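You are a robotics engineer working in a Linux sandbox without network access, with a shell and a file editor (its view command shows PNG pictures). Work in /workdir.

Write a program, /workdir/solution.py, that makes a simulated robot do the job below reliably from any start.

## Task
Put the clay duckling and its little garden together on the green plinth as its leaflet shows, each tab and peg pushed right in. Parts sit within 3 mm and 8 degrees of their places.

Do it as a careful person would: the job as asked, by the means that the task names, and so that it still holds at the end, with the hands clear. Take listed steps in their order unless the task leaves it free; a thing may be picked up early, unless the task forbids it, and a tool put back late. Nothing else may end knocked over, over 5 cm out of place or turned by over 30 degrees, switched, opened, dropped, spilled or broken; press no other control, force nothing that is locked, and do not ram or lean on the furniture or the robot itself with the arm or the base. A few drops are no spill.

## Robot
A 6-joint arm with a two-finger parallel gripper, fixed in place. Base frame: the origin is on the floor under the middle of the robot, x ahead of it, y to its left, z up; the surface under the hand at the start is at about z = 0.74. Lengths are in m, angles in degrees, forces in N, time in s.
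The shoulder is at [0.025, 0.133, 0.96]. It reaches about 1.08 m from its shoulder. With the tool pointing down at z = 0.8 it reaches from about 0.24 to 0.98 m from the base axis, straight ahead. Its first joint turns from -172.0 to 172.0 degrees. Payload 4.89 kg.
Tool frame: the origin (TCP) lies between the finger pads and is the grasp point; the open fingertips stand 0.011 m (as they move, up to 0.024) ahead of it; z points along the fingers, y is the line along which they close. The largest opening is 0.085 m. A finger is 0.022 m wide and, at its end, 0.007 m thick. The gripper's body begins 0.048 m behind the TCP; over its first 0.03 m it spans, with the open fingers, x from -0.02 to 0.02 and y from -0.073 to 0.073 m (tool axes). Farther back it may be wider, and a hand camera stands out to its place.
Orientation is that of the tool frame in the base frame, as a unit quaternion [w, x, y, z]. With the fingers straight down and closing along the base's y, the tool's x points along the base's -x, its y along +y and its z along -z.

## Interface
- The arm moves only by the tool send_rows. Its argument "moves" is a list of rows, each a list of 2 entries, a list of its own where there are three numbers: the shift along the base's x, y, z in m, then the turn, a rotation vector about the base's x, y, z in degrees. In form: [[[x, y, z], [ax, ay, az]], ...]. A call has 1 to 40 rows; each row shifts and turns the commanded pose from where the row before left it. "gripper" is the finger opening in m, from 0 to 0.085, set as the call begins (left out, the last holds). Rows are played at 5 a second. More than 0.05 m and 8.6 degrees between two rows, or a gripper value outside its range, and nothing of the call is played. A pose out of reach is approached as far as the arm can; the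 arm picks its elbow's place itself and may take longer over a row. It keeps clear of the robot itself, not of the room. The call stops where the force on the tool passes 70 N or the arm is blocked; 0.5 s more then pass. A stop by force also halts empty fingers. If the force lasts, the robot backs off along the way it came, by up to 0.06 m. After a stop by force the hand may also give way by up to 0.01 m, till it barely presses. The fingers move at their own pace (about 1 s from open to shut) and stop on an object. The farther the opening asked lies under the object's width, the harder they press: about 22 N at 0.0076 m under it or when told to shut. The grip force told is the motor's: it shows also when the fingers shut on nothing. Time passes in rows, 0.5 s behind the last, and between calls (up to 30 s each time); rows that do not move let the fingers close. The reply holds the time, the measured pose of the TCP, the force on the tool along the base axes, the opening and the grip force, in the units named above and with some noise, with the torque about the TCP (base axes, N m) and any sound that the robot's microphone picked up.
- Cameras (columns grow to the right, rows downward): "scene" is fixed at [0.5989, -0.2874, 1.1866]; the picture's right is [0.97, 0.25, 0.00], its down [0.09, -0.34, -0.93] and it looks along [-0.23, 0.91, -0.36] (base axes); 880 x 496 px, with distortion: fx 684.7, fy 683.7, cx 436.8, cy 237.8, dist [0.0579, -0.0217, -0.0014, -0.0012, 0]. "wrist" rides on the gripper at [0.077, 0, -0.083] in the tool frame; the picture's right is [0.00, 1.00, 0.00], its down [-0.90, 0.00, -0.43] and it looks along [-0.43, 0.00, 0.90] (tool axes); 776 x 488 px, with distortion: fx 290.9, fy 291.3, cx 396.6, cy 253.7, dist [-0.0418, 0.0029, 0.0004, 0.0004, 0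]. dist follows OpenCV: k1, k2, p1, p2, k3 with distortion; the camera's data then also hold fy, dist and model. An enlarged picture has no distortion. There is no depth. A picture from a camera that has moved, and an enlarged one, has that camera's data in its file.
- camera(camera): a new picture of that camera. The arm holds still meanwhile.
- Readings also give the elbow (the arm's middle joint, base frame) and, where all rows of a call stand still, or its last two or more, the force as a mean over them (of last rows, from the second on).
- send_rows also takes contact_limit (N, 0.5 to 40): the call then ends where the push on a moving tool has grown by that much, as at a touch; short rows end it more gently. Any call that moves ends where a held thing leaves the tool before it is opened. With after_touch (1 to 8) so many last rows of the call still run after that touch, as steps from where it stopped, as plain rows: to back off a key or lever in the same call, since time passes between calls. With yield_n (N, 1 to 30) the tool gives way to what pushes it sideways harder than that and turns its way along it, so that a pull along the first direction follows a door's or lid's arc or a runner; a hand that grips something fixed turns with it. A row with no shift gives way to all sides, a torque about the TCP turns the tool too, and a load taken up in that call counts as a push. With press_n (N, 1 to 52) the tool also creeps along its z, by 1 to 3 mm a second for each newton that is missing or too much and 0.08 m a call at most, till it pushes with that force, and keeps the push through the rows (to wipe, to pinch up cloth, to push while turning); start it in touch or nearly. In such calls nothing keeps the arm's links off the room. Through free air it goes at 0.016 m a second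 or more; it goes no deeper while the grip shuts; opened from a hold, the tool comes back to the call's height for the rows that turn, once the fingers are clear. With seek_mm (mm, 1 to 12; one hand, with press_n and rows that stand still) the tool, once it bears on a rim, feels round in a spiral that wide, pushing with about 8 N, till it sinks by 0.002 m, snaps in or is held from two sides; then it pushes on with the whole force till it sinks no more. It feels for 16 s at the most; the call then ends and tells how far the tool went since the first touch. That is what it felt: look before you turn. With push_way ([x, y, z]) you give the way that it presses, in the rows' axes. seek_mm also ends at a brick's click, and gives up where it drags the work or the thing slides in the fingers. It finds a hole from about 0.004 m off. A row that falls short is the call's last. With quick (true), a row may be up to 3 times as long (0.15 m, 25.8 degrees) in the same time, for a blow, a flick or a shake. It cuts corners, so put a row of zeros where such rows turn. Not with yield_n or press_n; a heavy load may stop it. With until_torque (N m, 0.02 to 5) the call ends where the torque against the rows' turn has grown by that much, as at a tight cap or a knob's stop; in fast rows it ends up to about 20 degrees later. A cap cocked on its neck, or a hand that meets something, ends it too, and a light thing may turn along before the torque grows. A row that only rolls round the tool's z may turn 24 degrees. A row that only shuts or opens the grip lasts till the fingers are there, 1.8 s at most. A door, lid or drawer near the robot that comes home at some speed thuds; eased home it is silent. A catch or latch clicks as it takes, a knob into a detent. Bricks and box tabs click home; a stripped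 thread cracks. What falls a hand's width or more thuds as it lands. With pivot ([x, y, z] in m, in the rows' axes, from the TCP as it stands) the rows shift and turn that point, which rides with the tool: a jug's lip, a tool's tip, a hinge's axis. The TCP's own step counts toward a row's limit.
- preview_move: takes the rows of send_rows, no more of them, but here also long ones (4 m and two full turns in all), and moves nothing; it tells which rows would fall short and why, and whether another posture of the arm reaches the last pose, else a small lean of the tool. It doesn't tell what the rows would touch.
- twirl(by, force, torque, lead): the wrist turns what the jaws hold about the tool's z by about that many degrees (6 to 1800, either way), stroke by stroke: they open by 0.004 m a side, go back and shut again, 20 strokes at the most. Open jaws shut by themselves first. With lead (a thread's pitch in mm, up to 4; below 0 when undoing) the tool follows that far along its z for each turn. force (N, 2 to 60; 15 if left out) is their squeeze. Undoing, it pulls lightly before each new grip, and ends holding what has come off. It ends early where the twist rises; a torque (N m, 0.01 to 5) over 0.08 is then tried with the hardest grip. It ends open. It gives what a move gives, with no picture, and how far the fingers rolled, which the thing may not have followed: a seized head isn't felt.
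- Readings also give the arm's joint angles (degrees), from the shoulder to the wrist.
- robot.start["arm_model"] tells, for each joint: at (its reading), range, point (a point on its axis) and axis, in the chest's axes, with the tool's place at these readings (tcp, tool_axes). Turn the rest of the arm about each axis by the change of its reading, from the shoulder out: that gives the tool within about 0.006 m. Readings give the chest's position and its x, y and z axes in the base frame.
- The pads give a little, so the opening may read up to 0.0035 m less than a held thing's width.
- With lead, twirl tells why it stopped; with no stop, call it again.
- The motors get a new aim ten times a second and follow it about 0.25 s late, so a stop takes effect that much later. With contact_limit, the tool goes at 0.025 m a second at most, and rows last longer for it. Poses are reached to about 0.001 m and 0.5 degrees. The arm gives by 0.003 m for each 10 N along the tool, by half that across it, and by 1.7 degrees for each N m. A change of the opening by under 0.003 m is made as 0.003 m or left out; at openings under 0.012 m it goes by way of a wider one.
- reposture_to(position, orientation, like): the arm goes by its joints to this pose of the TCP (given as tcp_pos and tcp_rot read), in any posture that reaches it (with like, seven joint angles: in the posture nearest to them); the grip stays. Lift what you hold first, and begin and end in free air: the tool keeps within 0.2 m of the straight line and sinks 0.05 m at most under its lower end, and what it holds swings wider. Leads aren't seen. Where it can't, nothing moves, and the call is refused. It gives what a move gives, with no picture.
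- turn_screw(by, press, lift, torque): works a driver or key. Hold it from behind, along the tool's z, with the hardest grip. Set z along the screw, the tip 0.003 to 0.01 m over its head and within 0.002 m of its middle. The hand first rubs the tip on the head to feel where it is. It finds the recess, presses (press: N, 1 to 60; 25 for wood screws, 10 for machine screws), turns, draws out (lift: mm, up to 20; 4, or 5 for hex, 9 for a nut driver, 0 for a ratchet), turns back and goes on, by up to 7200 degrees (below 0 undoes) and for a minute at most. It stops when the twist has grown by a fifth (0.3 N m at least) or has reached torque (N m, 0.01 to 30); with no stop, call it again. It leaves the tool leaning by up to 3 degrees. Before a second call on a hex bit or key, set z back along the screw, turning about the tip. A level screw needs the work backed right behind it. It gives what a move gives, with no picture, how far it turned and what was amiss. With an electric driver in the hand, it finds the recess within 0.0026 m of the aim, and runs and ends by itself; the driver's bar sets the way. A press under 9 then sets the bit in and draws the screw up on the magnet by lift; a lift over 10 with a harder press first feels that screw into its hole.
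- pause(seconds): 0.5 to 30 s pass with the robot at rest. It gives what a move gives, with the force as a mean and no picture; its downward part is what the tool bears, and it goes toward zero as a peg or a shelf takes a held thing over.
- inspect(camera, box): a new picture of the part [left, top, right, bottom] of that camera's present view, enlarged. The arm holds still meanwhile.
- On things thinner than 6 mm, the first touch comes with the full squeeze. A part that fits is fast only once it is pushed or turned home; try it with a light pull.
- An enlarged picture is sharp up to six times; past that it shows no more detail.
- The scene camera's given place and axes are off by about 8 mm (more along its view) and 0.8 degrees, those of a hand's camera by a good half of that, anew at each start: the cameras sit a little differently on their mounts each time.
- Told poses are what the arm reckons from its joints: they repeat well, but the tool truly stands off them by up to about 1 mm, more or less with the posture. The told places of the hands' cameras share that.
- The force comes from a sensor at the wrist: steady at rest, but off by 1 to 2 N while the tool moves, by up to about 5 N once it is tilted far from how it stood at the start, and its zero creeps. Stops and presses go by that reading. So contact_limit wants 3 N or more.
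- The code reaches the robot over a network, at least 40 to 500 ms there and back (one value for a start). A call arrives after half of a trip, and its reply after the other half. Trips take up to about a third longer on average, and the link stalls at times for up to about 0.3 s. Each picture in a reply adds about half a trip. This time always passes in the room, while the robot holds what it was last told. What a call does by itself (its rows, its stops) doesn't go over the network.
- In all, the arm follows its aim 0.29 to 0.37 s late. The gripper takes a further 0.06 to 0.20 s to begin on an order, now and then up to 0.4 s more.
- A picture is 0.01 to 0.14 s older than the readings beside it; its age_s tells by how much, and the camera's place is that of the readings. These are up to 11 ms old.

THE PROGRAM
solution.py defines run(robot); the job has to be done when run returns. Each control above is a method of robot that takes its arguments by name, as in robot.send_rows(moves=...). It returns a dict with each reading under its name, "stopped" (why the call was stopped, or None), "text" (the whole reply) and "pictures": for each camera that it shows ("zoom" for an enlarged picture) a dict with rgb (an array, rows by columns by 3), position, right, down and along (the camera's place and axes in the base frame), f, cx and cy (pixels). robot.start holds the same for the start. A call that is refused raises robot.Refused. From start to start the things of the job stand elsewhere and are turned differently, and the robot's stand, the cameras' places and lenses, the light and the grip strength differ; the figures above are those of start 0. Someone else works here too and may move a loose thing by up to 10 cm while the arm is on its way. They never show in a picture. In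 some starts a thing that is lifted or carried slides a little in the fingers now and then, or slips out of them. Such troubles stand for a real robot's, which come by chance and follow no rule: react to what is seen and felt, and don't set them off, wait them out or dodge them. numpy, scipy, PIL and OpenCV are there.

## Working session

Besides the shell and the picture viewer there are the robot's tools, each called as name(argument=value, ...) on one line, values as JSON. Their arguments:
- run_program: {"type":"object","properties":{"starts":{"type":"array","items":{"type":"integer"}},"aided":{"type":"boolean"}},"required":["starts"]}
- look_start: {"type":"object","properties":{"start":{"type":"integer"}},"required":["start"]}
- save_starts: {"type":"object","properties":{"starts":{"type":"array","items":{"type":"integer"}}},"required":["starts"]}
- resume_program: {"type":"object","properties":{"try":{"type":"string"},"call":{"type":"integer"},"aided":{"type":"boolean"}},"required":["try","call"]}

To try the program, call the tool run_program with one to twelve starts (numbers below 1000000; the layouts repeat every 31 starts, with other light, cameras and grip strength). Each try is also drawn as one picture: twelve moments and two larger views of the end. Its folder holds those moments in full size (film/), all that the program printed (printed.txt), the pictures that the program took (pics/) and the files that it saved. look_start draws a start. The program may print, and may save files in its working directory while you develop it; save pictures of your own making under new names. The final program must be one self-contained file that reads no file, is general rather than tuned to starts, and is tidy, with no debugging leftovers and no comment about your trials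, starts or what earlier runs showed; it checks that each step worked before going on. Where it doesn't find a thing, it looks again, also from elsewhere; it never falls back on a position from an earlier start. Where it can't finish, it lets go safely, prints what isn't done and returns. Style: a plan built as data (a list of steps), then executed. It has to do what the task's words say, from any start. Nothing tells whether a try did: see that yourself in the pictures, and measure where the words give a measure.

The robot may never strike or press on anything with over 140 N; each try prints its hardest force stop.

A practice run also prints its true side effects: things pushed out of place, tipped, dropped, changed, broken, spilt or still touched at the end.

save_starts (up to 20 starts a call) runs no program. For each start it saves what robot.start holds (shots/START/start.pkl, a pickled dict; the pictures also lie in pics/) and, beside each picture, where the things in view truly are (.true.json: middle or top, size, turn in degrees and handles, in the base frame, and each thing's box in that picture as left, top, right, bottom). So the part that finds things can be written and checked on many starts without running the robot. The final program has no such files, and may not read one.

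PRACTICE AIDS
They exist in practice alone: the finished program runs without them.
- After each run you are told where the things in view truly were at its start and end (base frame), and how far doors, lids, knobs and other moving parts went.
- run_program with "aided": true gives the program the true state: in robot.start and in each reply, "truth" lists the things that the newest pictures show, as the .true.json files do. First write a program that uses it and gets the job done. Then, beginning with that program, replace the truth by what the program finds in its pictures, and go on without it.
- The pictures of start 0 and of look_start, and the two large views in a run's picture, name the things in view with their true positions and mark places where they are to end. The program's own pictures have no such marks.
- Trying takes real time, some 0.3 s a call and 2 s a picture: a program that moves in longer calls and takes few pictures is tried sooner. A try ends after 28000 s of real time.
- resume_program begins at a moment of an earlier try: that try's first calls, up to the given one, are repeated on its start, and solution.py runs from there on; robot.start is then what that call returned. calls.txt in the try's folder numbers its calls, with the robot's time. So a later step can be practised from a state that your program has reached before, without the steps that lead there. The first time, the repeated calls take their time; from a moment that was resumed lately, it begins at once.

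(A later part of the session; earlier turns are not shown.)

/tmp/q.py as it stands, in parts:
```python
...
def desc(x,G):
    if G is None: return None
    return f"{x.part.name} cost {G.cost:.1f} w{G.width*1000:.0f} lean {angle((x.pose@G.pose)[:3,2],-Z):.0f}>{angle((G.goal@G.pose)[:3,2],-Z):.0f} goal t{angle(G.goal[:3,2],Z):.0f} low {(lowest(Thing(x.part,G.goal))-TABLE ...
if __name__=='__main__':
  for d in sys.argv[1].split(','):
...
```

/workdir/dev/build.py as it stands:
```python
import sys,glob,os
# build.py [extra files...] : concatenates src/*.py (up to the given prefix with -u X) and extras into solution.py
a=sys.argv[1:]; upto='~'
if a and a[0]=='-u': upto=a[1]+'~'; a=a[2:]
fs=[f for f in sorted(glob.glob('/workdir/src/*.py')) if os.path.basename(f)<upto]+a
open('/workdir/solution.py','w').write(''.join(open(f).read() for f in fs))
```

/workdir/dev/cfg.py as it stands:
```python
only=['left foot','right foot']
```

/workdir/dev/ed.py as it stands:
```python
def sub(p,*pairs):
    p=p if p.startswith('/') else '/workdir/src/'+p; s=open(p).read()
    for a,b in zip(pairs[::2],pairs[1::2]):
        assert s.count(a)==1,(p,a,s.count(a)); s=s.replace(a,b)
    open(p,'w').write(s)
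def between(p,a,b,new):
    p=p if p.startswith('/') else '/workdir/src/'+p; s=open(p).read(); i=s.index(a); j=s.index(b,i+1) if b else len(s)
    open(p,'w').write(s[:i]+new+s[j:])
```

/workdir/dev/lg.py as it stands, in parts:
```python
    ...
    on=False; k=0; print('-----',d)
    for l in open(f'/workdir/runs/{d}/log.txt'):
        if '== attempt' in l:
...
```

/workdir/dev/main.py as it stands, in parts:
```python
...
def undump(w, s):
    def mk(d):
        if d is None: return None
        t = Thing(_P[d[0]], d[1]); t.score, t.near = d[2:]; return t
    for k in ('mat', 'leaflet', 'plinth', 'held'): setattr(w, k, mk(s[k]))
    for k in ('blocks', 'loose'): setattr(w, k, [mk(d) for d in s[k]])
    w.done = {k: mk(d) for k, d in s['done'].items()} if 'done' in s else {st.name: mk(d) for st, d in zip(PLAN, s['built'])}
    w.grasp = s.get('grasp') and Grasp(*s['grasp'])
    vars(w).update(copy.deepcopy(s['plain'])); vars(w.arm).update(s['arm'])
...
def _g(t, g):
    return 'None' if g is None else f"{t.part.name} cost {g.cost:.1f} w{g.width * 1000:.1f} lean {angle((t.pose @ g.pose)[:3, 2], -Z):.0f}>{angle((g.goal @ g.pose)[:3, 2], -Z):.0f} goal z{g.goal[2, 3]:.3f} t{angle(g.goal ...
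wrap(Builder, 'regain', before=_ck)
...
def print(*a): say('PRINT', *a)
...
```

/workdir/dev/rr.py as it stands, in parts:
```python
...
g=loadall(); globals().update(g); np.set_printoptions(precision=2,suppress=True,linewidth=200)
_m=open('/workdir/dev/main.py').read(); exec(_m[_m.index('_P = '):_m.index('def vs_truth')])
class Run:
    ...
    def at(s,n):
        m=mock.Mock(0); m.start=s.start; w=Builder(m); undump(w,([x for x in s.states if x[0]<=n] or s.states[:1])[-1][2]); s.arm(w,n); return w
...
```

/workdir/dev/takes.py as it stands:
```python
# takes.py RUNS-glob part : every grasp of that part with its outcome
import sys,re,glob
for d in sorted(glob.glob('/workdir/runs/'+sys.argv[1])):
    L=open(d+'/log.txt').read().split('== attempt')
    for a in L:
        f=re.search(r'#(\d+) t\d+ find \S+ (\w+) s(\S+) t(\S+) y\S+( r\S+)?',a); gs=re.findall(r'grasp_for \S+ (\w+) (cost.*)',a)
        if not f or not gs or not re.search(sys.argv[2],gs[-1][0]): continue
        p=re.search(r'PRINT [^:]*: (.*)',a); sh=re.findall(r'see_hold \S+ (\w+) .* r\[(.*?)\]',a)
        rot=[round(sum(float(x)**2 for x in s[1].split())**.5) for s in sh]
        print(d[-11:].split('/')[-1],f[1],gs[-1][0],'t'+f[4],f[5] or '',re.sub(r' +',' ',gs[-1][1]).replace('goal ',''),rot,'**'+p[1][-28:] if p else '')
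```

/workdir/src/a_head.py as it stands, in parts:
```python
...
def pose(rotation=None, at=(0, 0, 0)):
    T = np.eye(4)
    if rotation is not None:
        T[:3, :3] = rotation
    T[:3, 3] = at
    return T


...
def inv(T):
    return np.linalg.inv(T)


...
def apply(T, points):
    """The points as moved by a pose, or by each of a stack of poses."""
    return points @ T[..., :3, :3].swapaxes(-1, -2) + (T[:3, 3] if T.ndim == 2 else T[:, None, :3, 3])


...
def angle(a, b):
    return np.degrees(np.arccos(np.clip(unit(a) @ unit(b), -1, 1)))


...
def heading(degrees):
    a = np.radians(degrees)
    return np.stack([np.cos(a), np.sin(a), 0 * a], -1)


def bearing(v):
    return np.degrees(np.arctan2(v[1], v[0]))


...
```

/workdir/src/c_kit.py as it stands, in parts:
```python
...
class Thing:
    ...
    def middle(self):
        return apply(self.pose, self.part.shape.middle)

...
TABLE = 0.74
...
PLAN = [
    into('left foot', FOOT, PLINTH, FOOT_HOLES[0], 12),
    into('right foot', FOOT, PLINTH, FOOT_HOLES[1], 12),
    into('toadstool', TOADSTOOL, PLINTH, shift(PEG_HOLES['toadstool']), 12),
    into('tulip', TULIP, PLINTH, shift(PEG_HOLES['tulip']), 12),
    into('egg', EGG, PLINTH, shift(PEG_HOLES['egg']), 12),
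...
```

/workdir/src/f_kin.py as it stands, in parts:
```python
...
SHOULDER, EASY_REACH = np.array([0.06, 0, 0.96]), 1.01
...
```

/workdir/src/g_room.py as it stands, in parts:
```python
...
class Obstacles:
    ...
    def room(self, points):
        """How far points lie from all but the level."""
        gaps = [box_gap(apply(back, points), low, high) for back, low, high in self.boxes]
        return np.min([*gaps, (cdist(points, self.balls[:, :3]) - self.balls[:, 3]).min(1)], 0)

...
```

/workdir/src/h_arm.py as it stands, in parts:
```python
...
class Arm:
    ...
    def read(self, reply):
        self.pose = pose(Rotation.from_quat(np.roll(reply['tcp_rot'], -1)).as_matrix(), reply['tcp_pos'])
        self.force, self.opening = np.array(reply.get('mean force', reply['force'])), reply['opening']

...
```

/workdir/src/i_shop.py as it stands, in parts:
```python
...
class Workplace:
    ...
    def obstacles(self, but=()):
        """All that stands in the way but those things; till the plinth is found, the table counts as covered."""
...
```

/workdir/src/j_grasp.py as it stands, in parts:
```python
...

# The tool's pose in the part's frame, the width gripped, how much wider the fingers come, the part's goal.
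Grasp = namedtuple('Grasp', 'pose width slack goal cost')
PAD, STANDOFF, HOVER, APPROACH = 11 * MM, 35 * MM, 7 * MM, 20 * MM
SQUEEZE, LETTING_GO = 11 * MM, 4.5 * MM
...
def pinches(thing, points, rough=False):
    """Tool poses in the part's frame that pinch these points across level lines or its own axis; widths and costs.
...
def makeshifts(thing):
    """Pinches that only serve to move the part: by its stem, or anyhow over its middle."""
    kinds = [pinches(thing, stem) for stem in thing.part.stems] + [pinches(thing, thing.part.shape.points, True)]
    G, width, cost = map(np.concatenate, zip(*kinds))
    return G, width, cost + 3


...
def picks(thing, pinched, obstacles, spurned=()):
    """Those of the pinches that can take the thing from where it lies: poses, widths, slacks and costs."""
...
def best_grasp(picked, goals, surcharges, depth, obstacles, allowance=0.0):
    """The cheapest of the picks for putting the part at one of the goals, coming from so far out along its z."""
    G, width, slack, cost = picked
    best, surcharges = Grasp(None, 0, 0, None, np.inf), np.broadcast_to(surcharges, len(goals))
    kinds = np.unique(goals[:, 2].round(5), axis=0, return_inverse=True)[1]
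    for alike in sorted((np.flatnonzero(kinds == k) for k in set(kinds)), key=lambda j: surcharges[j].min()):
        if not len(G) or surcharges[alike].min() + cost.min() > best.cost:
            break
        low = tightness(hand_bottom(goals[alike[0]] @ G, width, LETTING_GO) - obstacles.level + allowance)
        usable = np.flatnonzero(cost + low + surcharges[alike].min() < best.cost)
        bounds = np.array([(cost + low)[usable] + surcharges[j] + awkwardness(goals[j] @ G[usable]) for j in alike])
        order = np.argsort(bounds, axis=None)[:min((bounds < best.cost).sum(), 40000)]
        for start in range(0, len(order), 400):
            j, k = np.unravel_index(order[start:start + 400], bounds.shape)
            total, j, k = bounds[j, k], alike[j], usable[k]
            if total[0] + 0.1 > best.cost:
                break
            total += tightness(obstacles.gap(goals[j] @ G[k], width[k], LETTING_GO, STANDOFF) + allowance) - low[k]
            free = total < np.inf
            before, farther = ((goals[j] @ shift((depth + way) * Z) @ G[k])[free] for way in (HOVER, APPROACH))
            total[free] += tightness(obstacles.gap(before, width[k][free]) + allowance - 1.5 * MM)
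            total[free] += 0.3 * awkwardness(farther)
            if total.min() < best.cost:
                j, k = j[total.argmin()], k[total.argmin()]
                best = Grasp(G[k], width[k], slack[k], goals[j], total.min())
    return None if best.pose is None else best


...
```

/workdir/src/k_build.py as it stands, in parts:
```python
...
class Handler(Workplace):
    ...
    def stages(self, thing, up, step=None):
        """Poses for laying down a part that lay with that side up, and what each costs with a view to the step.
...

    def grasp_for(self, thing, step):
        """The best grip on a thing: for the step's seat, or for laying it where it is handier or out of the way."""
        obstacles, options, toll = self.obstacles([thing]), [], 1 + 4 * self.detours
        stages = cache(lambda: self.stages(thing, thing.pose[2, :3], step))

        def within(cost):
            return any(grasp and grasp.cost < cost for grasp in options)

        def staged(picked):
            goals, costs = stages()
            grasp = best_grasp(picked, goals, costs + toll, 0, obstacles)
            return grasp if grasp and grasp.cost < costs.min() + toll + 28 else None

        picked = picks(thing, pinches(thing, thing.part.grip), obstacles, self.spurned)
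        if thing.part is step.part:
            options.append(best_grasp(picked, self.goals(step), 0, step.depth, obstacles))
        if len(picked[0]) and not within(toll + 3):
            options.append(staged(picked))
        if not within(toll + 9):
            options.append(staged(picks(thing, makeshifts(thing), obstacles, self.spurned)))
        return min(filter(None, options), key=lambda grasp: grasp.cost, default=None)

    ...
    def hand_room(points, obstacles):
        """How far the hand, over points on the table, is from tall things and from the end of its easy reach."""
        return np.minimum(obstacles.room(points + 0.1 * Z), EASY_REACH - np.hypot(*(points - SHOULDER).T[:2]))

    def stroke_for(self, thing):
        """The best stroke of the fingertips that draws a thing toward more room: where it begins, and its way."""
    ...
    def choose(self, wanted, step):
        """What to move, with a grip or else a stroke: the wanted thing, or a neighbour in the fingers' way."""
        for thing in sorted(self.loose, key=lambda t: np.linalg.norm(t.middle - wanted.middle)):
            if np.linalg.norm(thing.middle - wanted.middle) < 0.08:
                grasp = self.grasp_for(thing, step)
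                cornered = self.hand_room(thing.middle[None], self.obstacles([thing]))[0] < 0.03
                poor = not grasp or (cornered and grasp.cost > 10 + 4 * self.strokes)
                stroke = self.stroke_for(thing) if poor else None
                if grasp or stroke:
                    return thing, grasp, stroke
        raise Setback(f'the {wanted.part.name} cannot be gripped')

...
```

```bash
cd /workdir && for s in 8 10 39 41 70 72; do echo "== $s"; python3 dev/takes.py "020_start$s" foot | cut -c1-170; grep -h "stroke_for" runs/020_start$s/log.txt | cut -c1-170 | head -8; done; grep PRINT runs/020_start39/log.txt | cut -c1-120 | uniq -c
```

```text
== 8
020_start8 31 foot t48.3  cost 5.1 w22.3 lean 3>3 z0.741 t48 y[-0.92 -0.38 0. ] [2] 
020_start8 53 foot t49.1  cost 4.0 w22.3 lean 53>4 z0.750 t0 y[ 0.92 0.38 -0. ] [2, 1, 1] 
020_start8 98 foot t45.6  cost 11.5 w22.1 lean 38>38 z0.741 t46 y[ 0.91 0.28 -0.29] [] 
020_start8 140 foot t77.8  cost 23.1 w25.9 lean 30>54 z0.749 t40 y[ 0.37 0.39 -0.84] [] 
020_start8 181 foot t78.7  cost 21.3 w25.8 lean 38>61 z0.749 t45 y[ 0.39 0.51 -0.77] [] 
020_start8 223 foot t148.4  cost 24.4 w24.7 lean 30>60 z0.752 t81 y[-0.68 0.54 -0.5 ] [13] 
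020_start8 252 foot t87.4  cost 14.3 w22.4 lean 45>16 z0.744 t45 y[-0.92 0.38 -0. ] [2] 
020_start8 280 foot t45.2  cost 4.3 w23.3 lean 53>7 z0.750 t0 y[1. 0. 0.] [1, 0, 2] 
#98 t255 stroke_for (1.0s) foot way[-12.94 -48.3    0.  ] z[ 0.36  0.62 -0.69] y[0.35 0.6  0.72] at[-239.31  212.71    8.73]
#140 t340 stroke_for (2.0s) foot way[-25.  -43.3   0. ] z[ 0.44  0.44 -0.78] y[-0.55 -0.55 -0.63] at[-230.13  190.8     9.08]
#181 t431 stroke_for (2.7s) foot way[ -0. -50.   0.] z[ 0.    0.54 -0.84] y[ 1. -0. -0.] at[-222.19  173.08    8.74]
== 10
020_start10 30 foot t49.4  cost 9.7 w22.3 lean 8>16 z0.744 t45 y[0.92 0.38 0. ] [1] 
020_start10 48 foot t45.0  cost 4.1 w23.3 lean 45>0 z0.751 t0 y[-1. 0. 0.] [2, 1, 2] 
020_start10 89 foot t49.7  cost 18.0 w22.9 lean 45>45 z0.745 t50 y[-0.97 -0.26 0. ] [] 
020_start10 131 foot t49.3  cost 15.6 w22.0 lean 22>22 z0.742 t49 y[ 0.89 0.1 -0.45] [] 
020_start10 173 foot t75.5  cost 8.3 w25.8 lean 14>75 z0.751 t0 y[0.13 0.99 0. ] [2, 0, 1] 
#89 t224 stroke_for (0.8s) foot way[-48.3  -12.94   0.  ] z[ 0.51  0.51 -0.69] y[-0.49 -0.49 -0.72] at[-189.65  224.97    7.34]
#131 t319 stroke_for (2.7s) foot way[-12.94 -48.3    0.  ] z[ 0.55  0.31 -0.78] y[-0.67 -0.39 -0.63] at[-200.74  178.69    7.82]
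== 39
020_start39 30 foot t48.7  cost 5.4 w22.3 lean 3>3 z0.741 t49 y[-0.92 -0.38 0. ] [2] 
020_start39 57 foot t49.7  cost 3.9 w22.3 lean 53>3 z0.750 t0 y[0.92 0.38 0. ] [3, 1, 0] 
020_start39 102 foot t45.2  cost 11.1 w22.0 lean 37>37 z0.741 t45 y[ 0.91 0.29 -0.3 ] [] 
020_start39 142 foot t77.1  cost 25.7 w25.6 lean 22>61 z0.749 t40 y[ 0.35 0.29 -0.89] [] 
020_start39 175 foot t77.0  cost 26.3 w25.7 lean 38>34 z0.750 t40 y[ 0.35 0.31 -0.88] [] 
#102 t252 stroke_for (0.9s) foot way[-12.94 -48.3    0.  ] z[ 0.36  0.62 -0.69] y[0.35 0.6  0.72] at[-239.19  212.98    7.15]
#142 t327 stroke_for (1.7s) foot way[-25.  -43.3   0. ] z[ 0.16  0.61 -0.78] y[0.2  0.75 0.63] at[-229.6   189.91    7.3 ]
#175 t392 stroke_for (2.3s) foot way[ -0. -50.   0.] z[ 0.27  0.47 -0.84] y[0.42 0.73 0.54] at[-221.57  175.16    7.02]
#224 t507 stroke_for (2.3s) None
#228 t526 stroke_for (2.3s) None
#232 t551 stroke_for (2.4s) None
#236 t577 stroke_for (2.6s) None
#240 t604 stroke_for (2.5s) None
== 41
020_start41 30 foot t49.5  cost 9.7 w22.3 lean 8>16 z0.744 t45 y[0.92 0.38 0. ] [2] 
020_start41 49 foot t45.4  cost 4.4 w23.3 lean 45>0 z0.751 t0 y[-1. 0. 0.] [1, 1, 2] 
020_start41 92 foot t49.5  cost 16.3 w22.9 lean 45>45 z0.742 t49 y[-0.97 -0.26 0. ] [] 
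020_start41 134 foot t48.9  cost 9.5 w22.3 lean 30>30 z0.741 t49 y[0.92 0.38 0. ] [3] 
020_start41 159 foot t49.6  cost 5.3 w22.3 lean 60>10 z0.751 t0 y[0.92 0.38 0. ] [2, 2, 1] 
#92 t219 stroke_for (0.8s) foot way[-48.3  -12.94   0.  ] z[ 0.51  0.51 -0.69] y[0.49 0.49 0.72] at[-190.38  225.05    8.01]
== 70
020_start70 31 foot t49.0  cost 5.0 w22.3 lean 3>3 z0.741 t49 y[-0.92 -0.38 0. ] [1] 
020_start70 51 foot t49.5  cost 3.6 w22.3 lean 53>3 z0.751 t0 y[0.92 0.38 0. ] [1, 1, 1] 
020_start70 94 foot t45.6  cost 11.1 w22.1 lean 37>37 z0.741 t46 y[ 0.91 0.29 -0.29] [] 
020_start70 137 foot t77.3  cost 21.5 w25.9 lean 23>60 z0.749 t40 y[ 0.37 0.39 -0.84] [] 
020_start70 178 foot t75.9  cost 26.9 w24.1 lean 30>42 z0.750 t44 y[ 0.15 -0.25 -0.95] [1] 
020_start70 202 foot t45.1  cost 3.7 w23.3 lean 53>7 z0.751 t0 y[1. 0. 0.] [4, 2, 0] 
#94 t234 stroke_for (0.9s) foot way[-12.94 -48.3    0.  ] z[ 0.36  0.62 -0.69] y[0.35 0.6  0.72] at[-239.75  213.08    9.02]
#137 t317 stroke_for (2.2s) foot way[ -0. -50.   0.] z[ 0.16  0.61 -0.78] y[0.2  0.75 0.63] at[-226.18  175.86    9.44]
== 72
020_start72 30 foot t49.8  cost 9.7 w22.3 lean 8>16 z0.744 t45 y[0.92 0.38 0. ] [2] 
020_start72 49 foot t48.7  cost 3.8 w22.4 lean 53>4 z0.751 t0 y[ 0.92 -0.38 0. ] [1, 2, 1] 
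020_start72 89 foot t49.5  cost 14.2 w22.9 lean 45>45 z0.742 t50 y[-0.96 -0.28 -0.03] [] 
020_start72 130 foot t49.1  cost 10.3 w22.4 lean 30>30 z0.741 t49 y[ 0.93 0.37 -0.06] [1] 
020_start72 154 foot t49.8  cost 8.9 w22.8 lean 60>11 z0.751 t0 y[0.96 0.29 0.04] [4, 2, 1] 
#89 t213 stroke_for (0.8s) foot way[-48.3  -12.94   0.  ] z[ 0.51  0.51 -0.69] y[0.49 0.49 0.72] at[-189.86  224.67    7.5 ]
      1 PRINT right foot: no foot is to be seen
     26 PRINT right foot: the foot cannot be gripped
      1 PRINT Not done: right foot.
```

```bash
cd /workdir && grep -v "^#[0-9]* t[0-9]* \(follow\|compare\|as_held\)" runs/020_start39/log.txt | sed -n '/^#9[0-9] .*attempt/,/^#236/p' | cut -c1-230 | head -60; cat > /tmp/d3.py <<'EOF'
exec(open('/tmp/q.py').read().split("if __name__")[0])
R=Run('020_start39',False); st=PLAN[1]
w=R.at(224); M=w.mat.pose
t=max([t for t in w.loose if t.part is st.part],key=lambda t:np.hypot(*(t.middle-SHOULDER)[:2]))
print('r',np.hypot(*(t.middle-SHOULDER)[:2]),apply(inv(M),t.middle)*1000,'stem',M[:3,:3].T@-t.pose[:3,2])
for o in w.loose+w.blocks: print(o.part.name,(apply(inv(M),o.middle)*1000).round(), bearing((inv(M)@o.pose)[:3,0]))
ob=w.obstacles([t])
for name,p in (('pinch',pinches(t,t.part.grip)),('make',makeshifts(t))):
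    pk=picks(t,p,ob); print(name,len(p[0]),len(pk[0]),pk[3].min() if len(pk[0]) else None)
    goals,costs=w.stages(t,t.pose[2,:3],st)
    g=best_grasp(pk,goals,costs+1,0,ob); print(desc(t,g),costs.min())
ways = np.vstack([length * heading(np.arange(0, 360, 15)) for length in (0.025, 0.05)])
tracks = [*t.middle[:2], TABLE + 0.01] + np.multiply.outer(np.linspace(0, 1, 5), ways)
low, high = np.swapaxes([(ob.room(at), w.hand_room(at, ob)) for at in tracks], 0, 1)
print((ways@M[:3,:3]*1000)[:,:2].T.round()); print(low[-1]*1000,low[0,0]); print(high[-1]*1000,high[0,0])
EOF
python3 /tmp/d3.py
```

```text
#98 t239 == attempt right foot
#102 t252 find (1.5s) foot s0.67 t45.2 y118.0 [e[-0.9 -0.9 -0.3] t44 y118.0]
#102 t252 grasp_for (9.4s) foot cost 11.1 w22.0 lean 37>37 goal z0.741 t45 y[ 0.91  0.29 -0.3 ]
#102 t252 stroke_for (0.9s) foot way[-12.94 -48.3    0.  ] z[ 0.36  0.62 -0.69] y[0.35 0.6  0.72] at[-239.19  212.98    7.15]
#132 t308 feel (0.1s) gone 26.5/29.7: 0.9:0.1/0.5 2.0:-0.1/0.5 2.7:0.2/0.7 3.8:0.2/0.6 4.7:0.2/0.7 5.7:0.1/0.6 6.8:0.1/0.7 7.6:0.1/0.8 9.0:0.2/0.8 10.2:0.1/0.7 11.2:0.2/0.7 12.1:0.2/0.7 13.3:0.2/0.6 14.3:0.1/0.8 15.6:0.1/0.8 16.2:
#134 t314 == attempt right foot
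#142 t327 find (3.2s) foot s0.56 t77.1 y-170.9 [e[-0.4 -0.9 -0.1] t77 y-173.0]
#142 t327 grasp_for (13.5s) foot cost 25.7 w25.6 lean 22>61 goal z0.749 t40 y[ 0.35  0.29 -0.89]
#142 t327 stroke_for (1.7s) foot way[-25.  -43.3   0. ] z[ 0.16  0.61 -0.78] y[0.2  0.75 0.63] at[-229.6   189.91    7.3 ]
#169 t381 feel (0.1s) gone 25.3/29.0: 0.7:-0.3/0.3 1.6:-0.2/0.3 2.7:-0.1/0.3 3.8:-0.3/0.2 5.7:-0.2/0.1 6.5:-0.1/0.3 7.6:-0.2/0.5 8.6:-0.1/0.5 9.6:-0.1/0.5 10.6:-0.1/0.5 11.5:-0.1/0.2 13.4:0.1/0.3 14.4:0.1/0.3 15.7:0.1/0.3 16.5:0.1
#171 t386 == attempt right foot
#175 t392 find (1.8s) foot s0.49 t77.0 y-166.4 [e[-0.2 -1.1 -0.4] t77 y-168.0]
#175 t392 grasp_for (13.1s) foot cost 26.3 w25.7 lean 38>34 goal z0.750 t40 y[ 0.35  0.31 -0.88]
#175 t392 stroke_for (2.3s) foot way[ -0. -50.   0.] z[ 0.27  0.47 -0.84] y[0.42 0.73 0.54] at[-221.57  175.16    7.02]
#202 t446 feel (0.1s) gone 24.0/28.5: 0.8:0.2/0.0 2.0:0.0/0.1 2.8:0.1/0.0 3.7:0.0/0.2 5.1:0.1/0.3 5.9:0.2/0.2 6.7:0.1/0.1 7.8:0.1/0.1 8.8:0.1/0.2 9.8:0.0/0.1 10.6:-0.2/0.1 11.5:-0.1/0.2 12.7:0.2/0.1 13.5:0.3/0.2 15.6:-0.1/0.1 16.6
#204 t453 == attempt right foot
PRINT right foot: no foot is to be seen
#208 t458 == attempt right foot
#220 t482 survey (19.1s) plinth s0.81 t0.0 y45.6 [e[-1.  -0.4  0. ] t0 y46.0]; tulip s0.66 t87.9 y40.3 [e[ 0.4 -2.3  1.1] t86 y18.0]; body s0.60 t0.3 y123.1 [e[-0.6 -0.2  0.8] t0 y123.0]; head s0.74 t0.3 y57.0 [e[-1.1 -0.7  0.3] t
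#224 t507 find (1.0s) foot s0.76 t153.6 y-125.7 [e[-0.  -0.8  0.5] t154 y-126.0]
#224 t507 grasp_for (10.2s) None
#224 t507 stroke_for (2.3s) None
PRINT right foot: the foot cannot be gripped
#224 t507 == attempt right foot
#228 t526 find (1.0s) foot s0.74 t153.4 y-125.4 [e[-0.2 -0.9  0.2] t154 y-126.0]
#228 t526 grasp_for (15.9s) None
#228 t526 stroke_for (2.3s) None
PRINT right foot: the foot cannot be gripped
#228 t526 == attempt right foot
#232 t551 find (1.1s) foot s0.78 t153.5 y-125.6 [e[-0.4 -0.8  0.7] t154 y-126.0]
#232 t551 grasp_for (17.1s) None
#232 t551 stroke_for (2.4s) None
PRINT right foot: the foot cannot be gripped
#232 t551 == attempt right foot
#236 t577 find (1.1s) foot s0.75 t153.4 y-125.6 [e[-0.1 -1.   0.3] t154 y-126.0]
r 0.9693537824094144 [-203.14  155.64   11.01] stem [-0.05 -0.44  0.9 ]
tulip [-26.  91.   8.] 85.32141674617732
body [  66. -263.   24.] 168.11901576131868
head [42. 55. 18.] 102.03469106162349
wing [-205.   20.    6.] 86.9029915575248
wing [ 120. -168.    7.] -174.80561415941366
tail [-142. -170.    6.] -109.96914190111838
hat [178. 118.  12.] -2.782828359405485
toadstool [-297.  -65.   23.] 94.20988313276412
collar [261. 116.   5.] 103.36998876919866
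egg [116. 100.  20.] 94.49480226719857
beak [-258. -138.    5.] 17.63674227386114
bobble [  6. 137.  14.] -45.79830011437495
foot [-203.  156.   11.] -80.71596745151012
slotted block [-160.  -55.   10.] 179.97356235360084
drilled block [-160.   85.   10.] 175.80202799584143
pinch 53824 812 2.275188244136863
foot cost 44.4 w26 lean 21>70 goal t103 low 8 spare -0.4 y[-0.38 -0.92 -0.  ] 5.710674411884254
make 85728 6085 3.1510120621873767
foot cost 38.7 w25 lean 22>67 goal t103 low 3 spare -0.3 y[-0.61 -0.79  0.  ] 5.710674411884254
[[ 18.  12.   6.  -0.  -6. -13. -18. -22. -24. -25. -24. -22. -18. -12.  -6.   0.   6.  13.  18.  22.  24.  25.  24.  22.  35.  25.  13.  -0. -13. -25. -35. -43. -48. -50. -48. -43. -35. -25. -13.
    0.  13.  25.  35.  43.  48.  50.  48.  43.]
 [ 18.  22.  24.  25.  24.  22.  18.  12.   6.  -0.  -6. -13. -18. -22. -24. -25. -24. -22. -18. -12.  -6.   0.   6.  13.  35.  43.  48.  50.  48.  43.  35.  25.  13.  -0. -13. -25. -35. -43. -48.
  -50. -48. -43. -35. -25. -13.   0.  13.  25.]]
[ 14.58  19.76  25.79  32.26  38.73  44.76  49.94  50.66  44.46  37.95  31.56  25.73  20.85  17.27  15.22  14.85  16.17  19.1   23.44  20.03  14.3    9.53   8.13  10.61  -3.1    7.26  19.32  32.26
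  45.2   57.26  67.61  61.54  49.14  36.11  23.33  11.67   1.93  -5.24  -9.03  -9.02  -7.44  -1.57   7.11  18.02  17.4    6.19  -5.01 -11.04] 0.032840428336882665
[28.49 23.28 19.25 16.65 15.65 16.32 18.6  22.35 27.34 33.24 39.65 46.16 52.31 57.67 61.86 64.59 65.64 64.94 62.55 58.64 53.49 47.46 40.99 34.52 15.84  5.6  -2.31 -7.39 -9.34 -8.05 -3.59  3.77 13.58
 25.25 38.02 51.05 63.45 74.34 82.89 88.47 90.63 89.2  84.3  76.3  65.84 53.68 40.7  27.8 ] 0.04064621759058562
```

View /workdir/runs/020_start39/film.png

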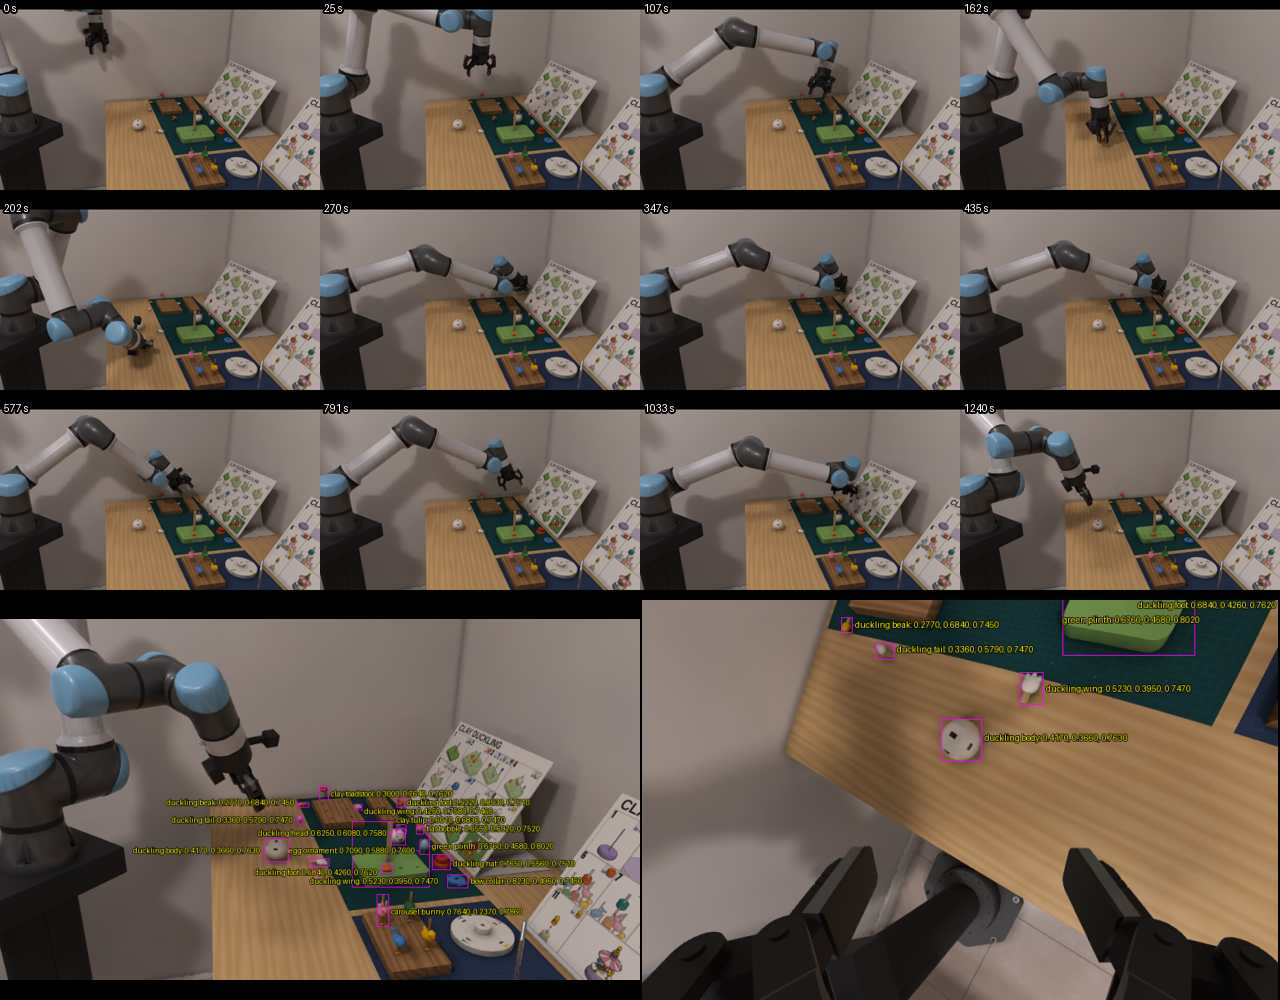

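```bash
cd /workdir && cat > /tmp/e.py <<'EOF'
exec(open('/workdir/dev/ed.py').read())
sub('j_grasp.py',
'''# The tool's pose in the part's frame, the width gripped, how much wider the fingers come, the part's goal.
Grasp = namedtuple('Grasp', 'pose width slack goal cost')
''','''# The tool's pose in the part's frame, the width gripped, how much wider the fingers come, the part's goal,
# the whole cost, and the share of it that is for the pick-up.
Grasp = namedtuple('Grasp', 'pose width slack goal cost risk')
''',
"Grasp(None, 0, 0, None, np.inf)","Grasp(None, 0, 0, None, np.inf, 0)",
"goals[j], total.min())","goals[j], total.min(), cost[k])")
sub('/workdir/dev/main.py',"Grasp(*s['grasp'])","Grasp(*(s['grasp'] + (0,))[:6])",
'cost {g.cost:.1f} w{g.width','cost {g.cost:.1f}/{g.risk:.1f} w{g.width')
EOF
python3 /tmp/e.py; sed -i 's/cost {G.cost:.1f} w/cost {G.cost:.1f}\/{G.risk:.1f} w/' /tmp/q.py
cat > /tmp/d4.py <<'EOF'
exec(open('/tmp/q.py').read().split("if __name__")[0])
import glob,re
for d in sys.argv[1:]:
    R=Run(d,False)
    log=open(f'/workdir/runs/{d}/log.txt').read()
    for n,tag,s in R.states:
        if tag!='found': continue
        w=R.at(n); blk=log[log.index(f'#{n} t'):]; 
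        name=re.findall(r'== attempt (.*)',log[:log.index(f'#{n} t')+1])[-1]; st=[x for x in PLAN if x.name==name]
        if not st: continue
        st=st[0]
        c=[t for t in w.loose if t.part is st.part and t.near]
        if not c: continue
        t=min(c,key=lambda t:np.linalg.norm(t.middle-w.goals(st)[0][:3,3]))
        hr=w.hand_room(t.middle[None],w.obstacles([t]))[0]
        if hr>0.03: continue
        nxt=blk[:blk.index('== attempt')] if '== attempt' in blk else blk
        if 'grasp_for' not in nxt or 'cannot be gripped' in nxt: continue
        G=w.grasp_for(t,st)
        print(d,n,'hr%.0f'%(hr*1000),'r%.3f'%np.hypot(*(t.middle-SHOULDER)[:2]),'t%.0f'%angle(t.pose[:3,2],Z),(desc(t,G) or 'None')[:52],'RAKED' if 'way[' in nxt else '',re.findall(r'PRINT [^:]*: (.*)',nxt),flush=True)
EOF
(timeout 560 python3 /tmp/d4.py $(cd runs; ls -d 018_start* 020_start*) > /tmp/o1.txt 2>&1 & timeout 560 python3 /tmp/d4.py $(cd runs; ls -d 019_start*) > /tmp/o2.txt 2>&1; wait); cat /tmp/o1.txt /tmp/o2.txt | cut -c1-160
```

```text
018_start11 77 hr23 r0.987 t50 foot cost 11.5/1.9 w22 lean 23>23 goal t50 low 0 spa  []
018_start12 734 hr17 r0.993 t0 bobble cost 2.1/1.0 w17 lean 30>30 goal t0 low 131 s  []
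018_start15 185 hr-10 r1.020 t2 toadstool cost 0.4/0.2 w27 lean 30>32 goal t0 low 10  []
018_start35 186 hr21 r0.756 t87 tulip cost 4.5/3.8 w22 lean 52>55 goal t0 low 10 spa  ['the plinth is not where it was']
018_start36 411 hr15 r0.699 t97 wing cost 19.8/7.8 w44 lean 60>60 goal t97 low 3 spa RAKED []
018_start36 433 hr28 r0.691 t102 wing cost 13.5/5.0 w45 lean 23>23 goal t102 low 3 sp  ['the fingers missed the wing']
018_start36 454 hr21 r0.711 t102 wing cost 15.8/6.5 w43 lean 52>52 goal t102 low 3 sp RAKED []
018_start38 402 hr26 r0.984 t83 None RAKED []
018_start4 169 hr21 r0.756 t87 tulip cost 4.6/3.9 w22 lean 53>55 goal t0 low 10 spa  []
018_start5 417 hr15 r0.700 t97 wing cost 19.2/7.1 w44 lean 45>62 goal t102 low 3 sp RAKED []
018_start5 444 hr29 r0.691 t102 wing cost 13.5/5.0 w45 lean 23>23 goal t102 low 3 sp  ['the fingers missed the wing']
018_start5 461 hr20 r0.701 t86 wing cost 10.0/9.8 w22 lean 53>28 goal t61 low 50 sp  ['the arm was stopped (stopped in row 5: the held thing left the tool)']
018_start5 503 hr25 r0.626 t83 wing cost 24.6/8.3 w46 lean 60>28 goal t84 low 3 spa RAKED []
018_start7 401 hr25 r0.985 t83 wing cost 33.1/12.6 w36 lean 45>45 goal t83 low 3 sp  ['the fingers missed the wing']
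018_start7 415 hr26 r0.984 t83 wing cost 17.1/16.9 w21 lean 45>23 goal t59 low 51 s  []
018_start8 93 hr-25 r1.035 t46 foot cost 11.4/5.2 w22 lean 37>37 goal t46 low 0 spa  []
020_start10 89 hr-24 r1.034 t50 foot cost 18.0/8.4 w23 lean 45>45 goal t50 low 3 spa RAKED []
020_start10 131 hr18 r0.992 t49 foot cost 15.6/4.4 w22 lean 22>22 goal t49 low 0 spa RAKED []
020_start39 102 hr-25 r1.035 t45 foot cost 11.1/5.2 w22 lean 37>37 goal t45 low 0 spa RAKED []
020_start39 142 hr0 r1.010 t77 foot cost 25.7/9.9 w26 lean 22>61 goal t40 low 8 spa RAKED []
020_start39 175 hr17 r0.993 t77 foot cost 26.3/7.4 w26 lean 38>34 goal t40 low 8 spa RAKED []
020_start41 92 hr-23 r1.033 t49 foot cost 16.3/8.2 w23 lean 45>45 goal t49 low 0 spa RAKED []
020_start41 134 hr16 r0.994 t49 foot cost 9.5/2.1 w22 lean 30>30 goal t49 low 0 spar  []
020_start70 94 hr-27 r1.037 t46 foot cost 11.1/5.3 w22 lean 37>37 goal t46 low 0 spa RAKED []
020_start70 137 hr13 r0.997 t77 foot cost 21.5/6.4 w26 lean 23>60 goal t40 low 8 spa RAKED []
020_start72 89 hr-23 r1.033 t50 foot cost 14.2/5.8 w23 lean 45>45 goal t50 low 0 spa RAKED []
020_start72 130 hr15 r0.995 t49 foot cost 10.3/1.3 w22 lean 30>30 goal t49 low 0 spa  []
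020_start8 98 hr-25 r1.035 t46 foot cost 11.5/5.3 w22 lean 38>38 goal t46 low 0 spa RAKED []
020_start8 140 hr-1 r1.011 t78 foot cost 23.1/6.7 w26 lean 30>54 goal t40 low 8 spa RAKED []
020_start8 181 hr18 r0.992 t79 foot cost 21.3/9.3 w26 lean 38>61 goal t45 low 8 spa RAKED []
019_start33 30 hr-17 r1.027 t49 foot cost 14.3/4.9 w25 lean 38>24 goal t45 low 3 spa  []
019_start34 812 hr13 r0.997 t0 bobble cost 1.4/1.1 w17 lean 23>22 goal t0 low 131 s  []
019_start37 86 hr26 r0.807 t162 foot cost 21.8/7.7 w23 lean 52>46 goal t64 low 3 spa RAKED []
019_start37 529 hr27 r0.983 t82 wing cost 20.5/10.0 w22 lean 30>51 goal t102 low 3 s  ['the arm was stopped (stopped in row 3: the held thing left the tool)']
019_start37 559 hr27 r0.983 t82 wing cost 30.1/13.4 w43 lean 30>12 goal t84 low 3 sp  ['the fingers missed the wing']
019_start37 575 hr24 r0.986 t83 wing cost 26.1/14.4 w22 lean 37>58 goal t102 low 3 s  ['the fingers missed the wing']
019_start37 590 hr16 r0.994 t102 wing cost 15.1/5.9 w9 lean 38>38 goal t102 low 0 spa  ['the wing has turned in the fingers']
019_start39 97 hr-25 r1.035 t45 foot cost 11.1/5.2 w22 lean 37>37 goal t45 low 0 spa  ['the arm was stopped (stopped in row 16: the held thing left the tool)']
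019_start41 93 hr-23 r1.033 t49 foot cost 16.7/8.4 w23 lean 45>45 goal t49 low 0 spa  ['the arm was stopped (stopped in row 3: the held thing left the tool)']
019_start42 68 hr23 r0.987 t49 foot cost 7.9/1.2 w22 lean 23>23 goal t49 low 0 spar  []
019_start43 706 hr-32 r1.042 t63 bobble cost 6.2/2.9 w17 lean 45>45 goal t63 low 0 sp  []
019_start46 170 hr-11 r1.021 t1 toadstool cost 0.4/0.2 w27 lean 30>31 goal t0 low 11  []
```

```bash
cd /workdir && cat > /tmp/e.py <<'EOF'
exec(open('/workdir/dev/ed.py').read())
sub('k_build.py',
'''    def grasp_for(self, thing, step):
        """The best grip on a thing: for the step's seat, or for laying it where it is handier or out of the way."""
''','''    def grasp_for(self, thing, step, bearable):
        """The best grip on a thing: for the step's seat, or for laying it where it is handier or out of the way.

        Laying it down may cost only so much more than the handiest pose would.
        """
''',
"costs.min() + toll + 28 else","costs.min() + toll + bearable else")
between('k_build.py','''        for thing in sorted(self.loose, key=lambda t: np.linalg.norm(t.middle - wanted.middle)):''','''                stroke = self.stroke_for(thing) if poor''',
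'''        nearest = sorted(self.loose, key=lambda t: np.linalg.norm(t.middle - wanted.middle))
        for bearable, thing in itertools.product((28, np.inf), nearest):
            if np.linalg.norm(thing.middle - wanted.middle) < 0.08:
                grasp = self.grasp_for(thing, step, bearable)
                cornered = self.hand_room(thing.middle[None], self.obstacles([thing]))[0] < 0.03
                poor = not grasp or (cornered and grasp.risk > 5.5 and grasp.cost > 10 + 4 * self.strokes)
''')
EOF
python3 /tmp/e.py; cat > /tmp/d3.py <<'EOF'
exec(open('/tmp/q.py').read().split("if __name__")[0])
R=Run('020_start39',False); st=PLAN[1]
for n in (102,224):
    w=R.at(n); t=max([t for t in w.loose if t.part is st.part],key=lambda t:np.hypot(*(t.middle-SHOULDER)[:2]))
    t0=time.time(); x,G,sk=w.choose(t,st); print(desc(x,G),sk is not None,time.time()-t0)
EOF
python3 /tmp/d3.py; sed -n '/def choose/,/def as_held/p' src/k_build.py
```

```text
foot cost 11.1/5.2 w22 lean 37>37 goal t45 low 0 spare 1.5 y[ 0.91  0.29 -0.3 ] False 8.479627132415771
foot cost 38.7/9.9 w25 lean 22>67 goal t103 low 3 spare -0.3 y[-0.61 -0.79  0.  ] False 28.01601266860962
    def choose(self, wanted, step):
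        """What to move, with a grip or else a stroke: the wanted thing, or a neighbour in the fingers' way."""
        nearest = sorted(self.loose, key=lambda t: np.linalg.norm(t.middle - wanted.middle))
        for bearable, thing in itertools.product((28, np.inf), nearest):
            if np.linalg.norm(thing.middle - wanted.middle) < 0.08:
                grasp = self.grasp_for(thing, step, bearable)
                cornered = self.hand_room(thing.middle[None], self.obstacles([thing]))[0] < 0.03
                poor = not grasp or (cornered and grasp.risk > 5.5 and grasp.cost > 10 + 4 * self.strokes)
                stroke = self.stroke_for(thing) if poor else None
                if grasp or stroke:
                    return thing, grasp, stroke
        raise Setback(f'the {wanted.part.name} cannot be gripped')

    def as_held(self, goals, surcharges, depth):
```

```bash
cd /workdir && : > dev/cfg.py && python3 dev/build.py && rm -rf old/src_021 && cp -r src old/src_021 && python3 -m py_compile solution.py && (python3 -m pyflakes solution.py 2>&1 | head); awk 'length>120' solution.py | wc -l; wc -l solution.py; grep -n -i "truth\|open(\|pickle\|debug\|start [0-9]\|trial\b" solution.py | head; cat src/a_head.py src/b0_paint.py
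```

```text
python3.13: No module named pyflakes
0
2087 solution.py
837:        trials = sorted(trials, key=lambda trial: -trial[0].evidence)[:keep]
1345:        fixture.pose, (fixture.score, found) = noted, max(trials, key=lambda trial: trial[0])
1806:        _, held.score, held.pose = max(trials, key=lambda trial: trial[0])
"""Builds the clay duckling and its garden on the green plinth, in the order of the leaflet.

Every part is known by its shape.  Shapes are fitted to the edges in the pictures, on the table
and again in the hand; grips and arm paths are chosen against a model of all that stands around;
each part is then felt into its hole, pushed home and checked by sight.

Poses are 4 x 4 matrices in the base frame (m).  The kit's measures are written in mm.
"""
import copy
import itertools
from collections import namedtuple
from functools import cache, cached_property

import cv2
import numpy as np
from scipy.spatial import ConvexHull
from scipy.spatial.distance import cdist
from scipy.spatial.transform import Rotation

MM = 1e-3
X, Y, Z = np.eye(3)


# ---------------------------------------------------------------- geometry

def unit(v):
    v = np.asarray(v, float)
    return v / np.maximum(np.linalg.norm(v, axis=-1, keepdims=True), 1e-12)


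def pose(rotation=None, at=(0, 0, 0)):
    T = np.eye(4)
    if rotation is not None:
        T[:3, :3] = rotation
    T[:3, 3] = at
    return T


def shift(v):
    return pose(None, v)


def turn(axis, degrees, about=(0, 0, 0)):
    R = Rotation.from_rotvec(unit(axis) * np.radians(degrees)).as_matrix()
    return pose(R, np.asarray(about) - R @ about)


def inv(T):
    return np.linalg.inv(T)


def frames(y, z, at):
    """A stack of poses with these z axes and origins, and y axes as near to the given ones as can be."""
    x = unit(np.cross(y, z))
    T = np.tile(np.eye(4), (*x.shape[:-1], 1, 1))
    T[..., :3, 0], T[..., :3, 1], T[..., :3, 2], T[..., :3, 3] = x, np.cross(unit(z), x), unit(z), at
    return T


def apply(T, points):
    """The points as moved by a pose, or by each of a stack of poses."""
    return points @ T[..., :3, :3].swapaxes(-1, -2) + (T[:3, 3] if T.ndim == 2 else T[:, None, :3, 3])


def rotvec(R):
    return Rotation.from_matrix(R[:3, :3]).as_rotvec()


def nudge(x):
    """The pose for six small numbers: a shift and a rotation vector."""
    return pose(Rotation.from_rotvec(x[3:]).as_matrix(), x[:3])


def angle(a, b):
    return np.degrees(np.arccos(np.clip(unit(a) @ unit(b), -1, 1)))


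def turn_between(A, B):
    return np.degrees(np.linalg.norm(rotvec(A[:3, :3].T @ B[:3, :3])))


def heading(degrees):
    a = np.radians(degrees)
    return np.stack([np.cos(a), np.sin(a), 0 * a], -1)


def bearing(v):
    return np.degrees(np.arctan2(v[1], v[0]))


def align(a, b):
    """The least rotation that takes direction a to direction b."""
    axis = np.cross(unit(a), unit(b))
    if np.linalg.norm(axis) < 1e-9:
        axis = np.cross(a, X if abs(unit(a)[0]) < 0.9 else Y)
    return turn(axis, angle(a, b))


def ball_points(n):
    k = np.arange(n) + 0.5
    z, a = 1 - 2 * k / n, np.pi * (1 + 5 ** 0.5) * k
    return np.c_[np.sqrt(1 - z * z) * np.cos(a), np.sqrt(1 - z * z) * np.sin(a), z]


# ---------------------------------------------------------------- colours

# (red - green, blue - green) as shares of the sum of the three, and how far they stray
PAINTS = {
    'white': ((0.041, -0.043), 0.028), 'wood': ((0.106, -0.117), 0.040), 'green': ((-0.080, -0.210), 0.045),
    'orange': ((0.345, -0.222), 0.065), 'red': ((0.500, -0.022), 0.085), 'yellow': ((0.156, -0.370), 0.070),
    'blue': ((-0.126, 0.142), 0.055), 'pink': ((0.228, 0.030), 0.055), 'mint': ((-0.078, -0.047), 0.035),
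    'purple': ((0.148, 0.190), 0.075), 'leaf': ((-0.210, -0.295), 0.090), 'belly': ((0.090, -0.240), 0.050),
    'cream': ((0.062, -0.080), 0.035), 'mat': ((-0.205, -0.015), 0.055), 'block': ((0.148, -0.125), 0.040),
    'dark': ((0, 0), 10.0),
}
PAINT_NAMES = list(PAINTS)
PAINT_HUE = np.array([hue for hue, _ in PAINTS.values()])
PAINT_SPREAD = np.array([spread for _, spread in PAINTS.values()])
WOOD = np.float32([147, 111, 73])  # the table's colour in a balanced picture


def hue_of(rgb):
    total = rgb.sum(-1, keepdims=True) + 6
    return (rgb[..., [0, 2]] - rgb[..., 1:2]) / total


def likeness(hue, paint):
    """How much the hues look like the paints (given by number), from 0 to 1."""
    off = ((hue - PAINT_HUE[paint]) ** 2).sum(-1) / PAINT_SPREAD[paint] ** 2
    return 1 / (1 + off * off / 4)


def painted(hue, paint):
    """Where the hues look like that paint, and more so than like any ground that they may lie on."""
    off = {p: np.linalg.norm(hue - np.float32(PAINTS[p][0]), axis=-1) for p in {paint, 'wood', 'block', 'mat', 'green'}}
    return (off[paint] < 1.5 * PAINTS[paint][1]) & (off[paint] <= np.min(list(off.values()), axis=0))
```

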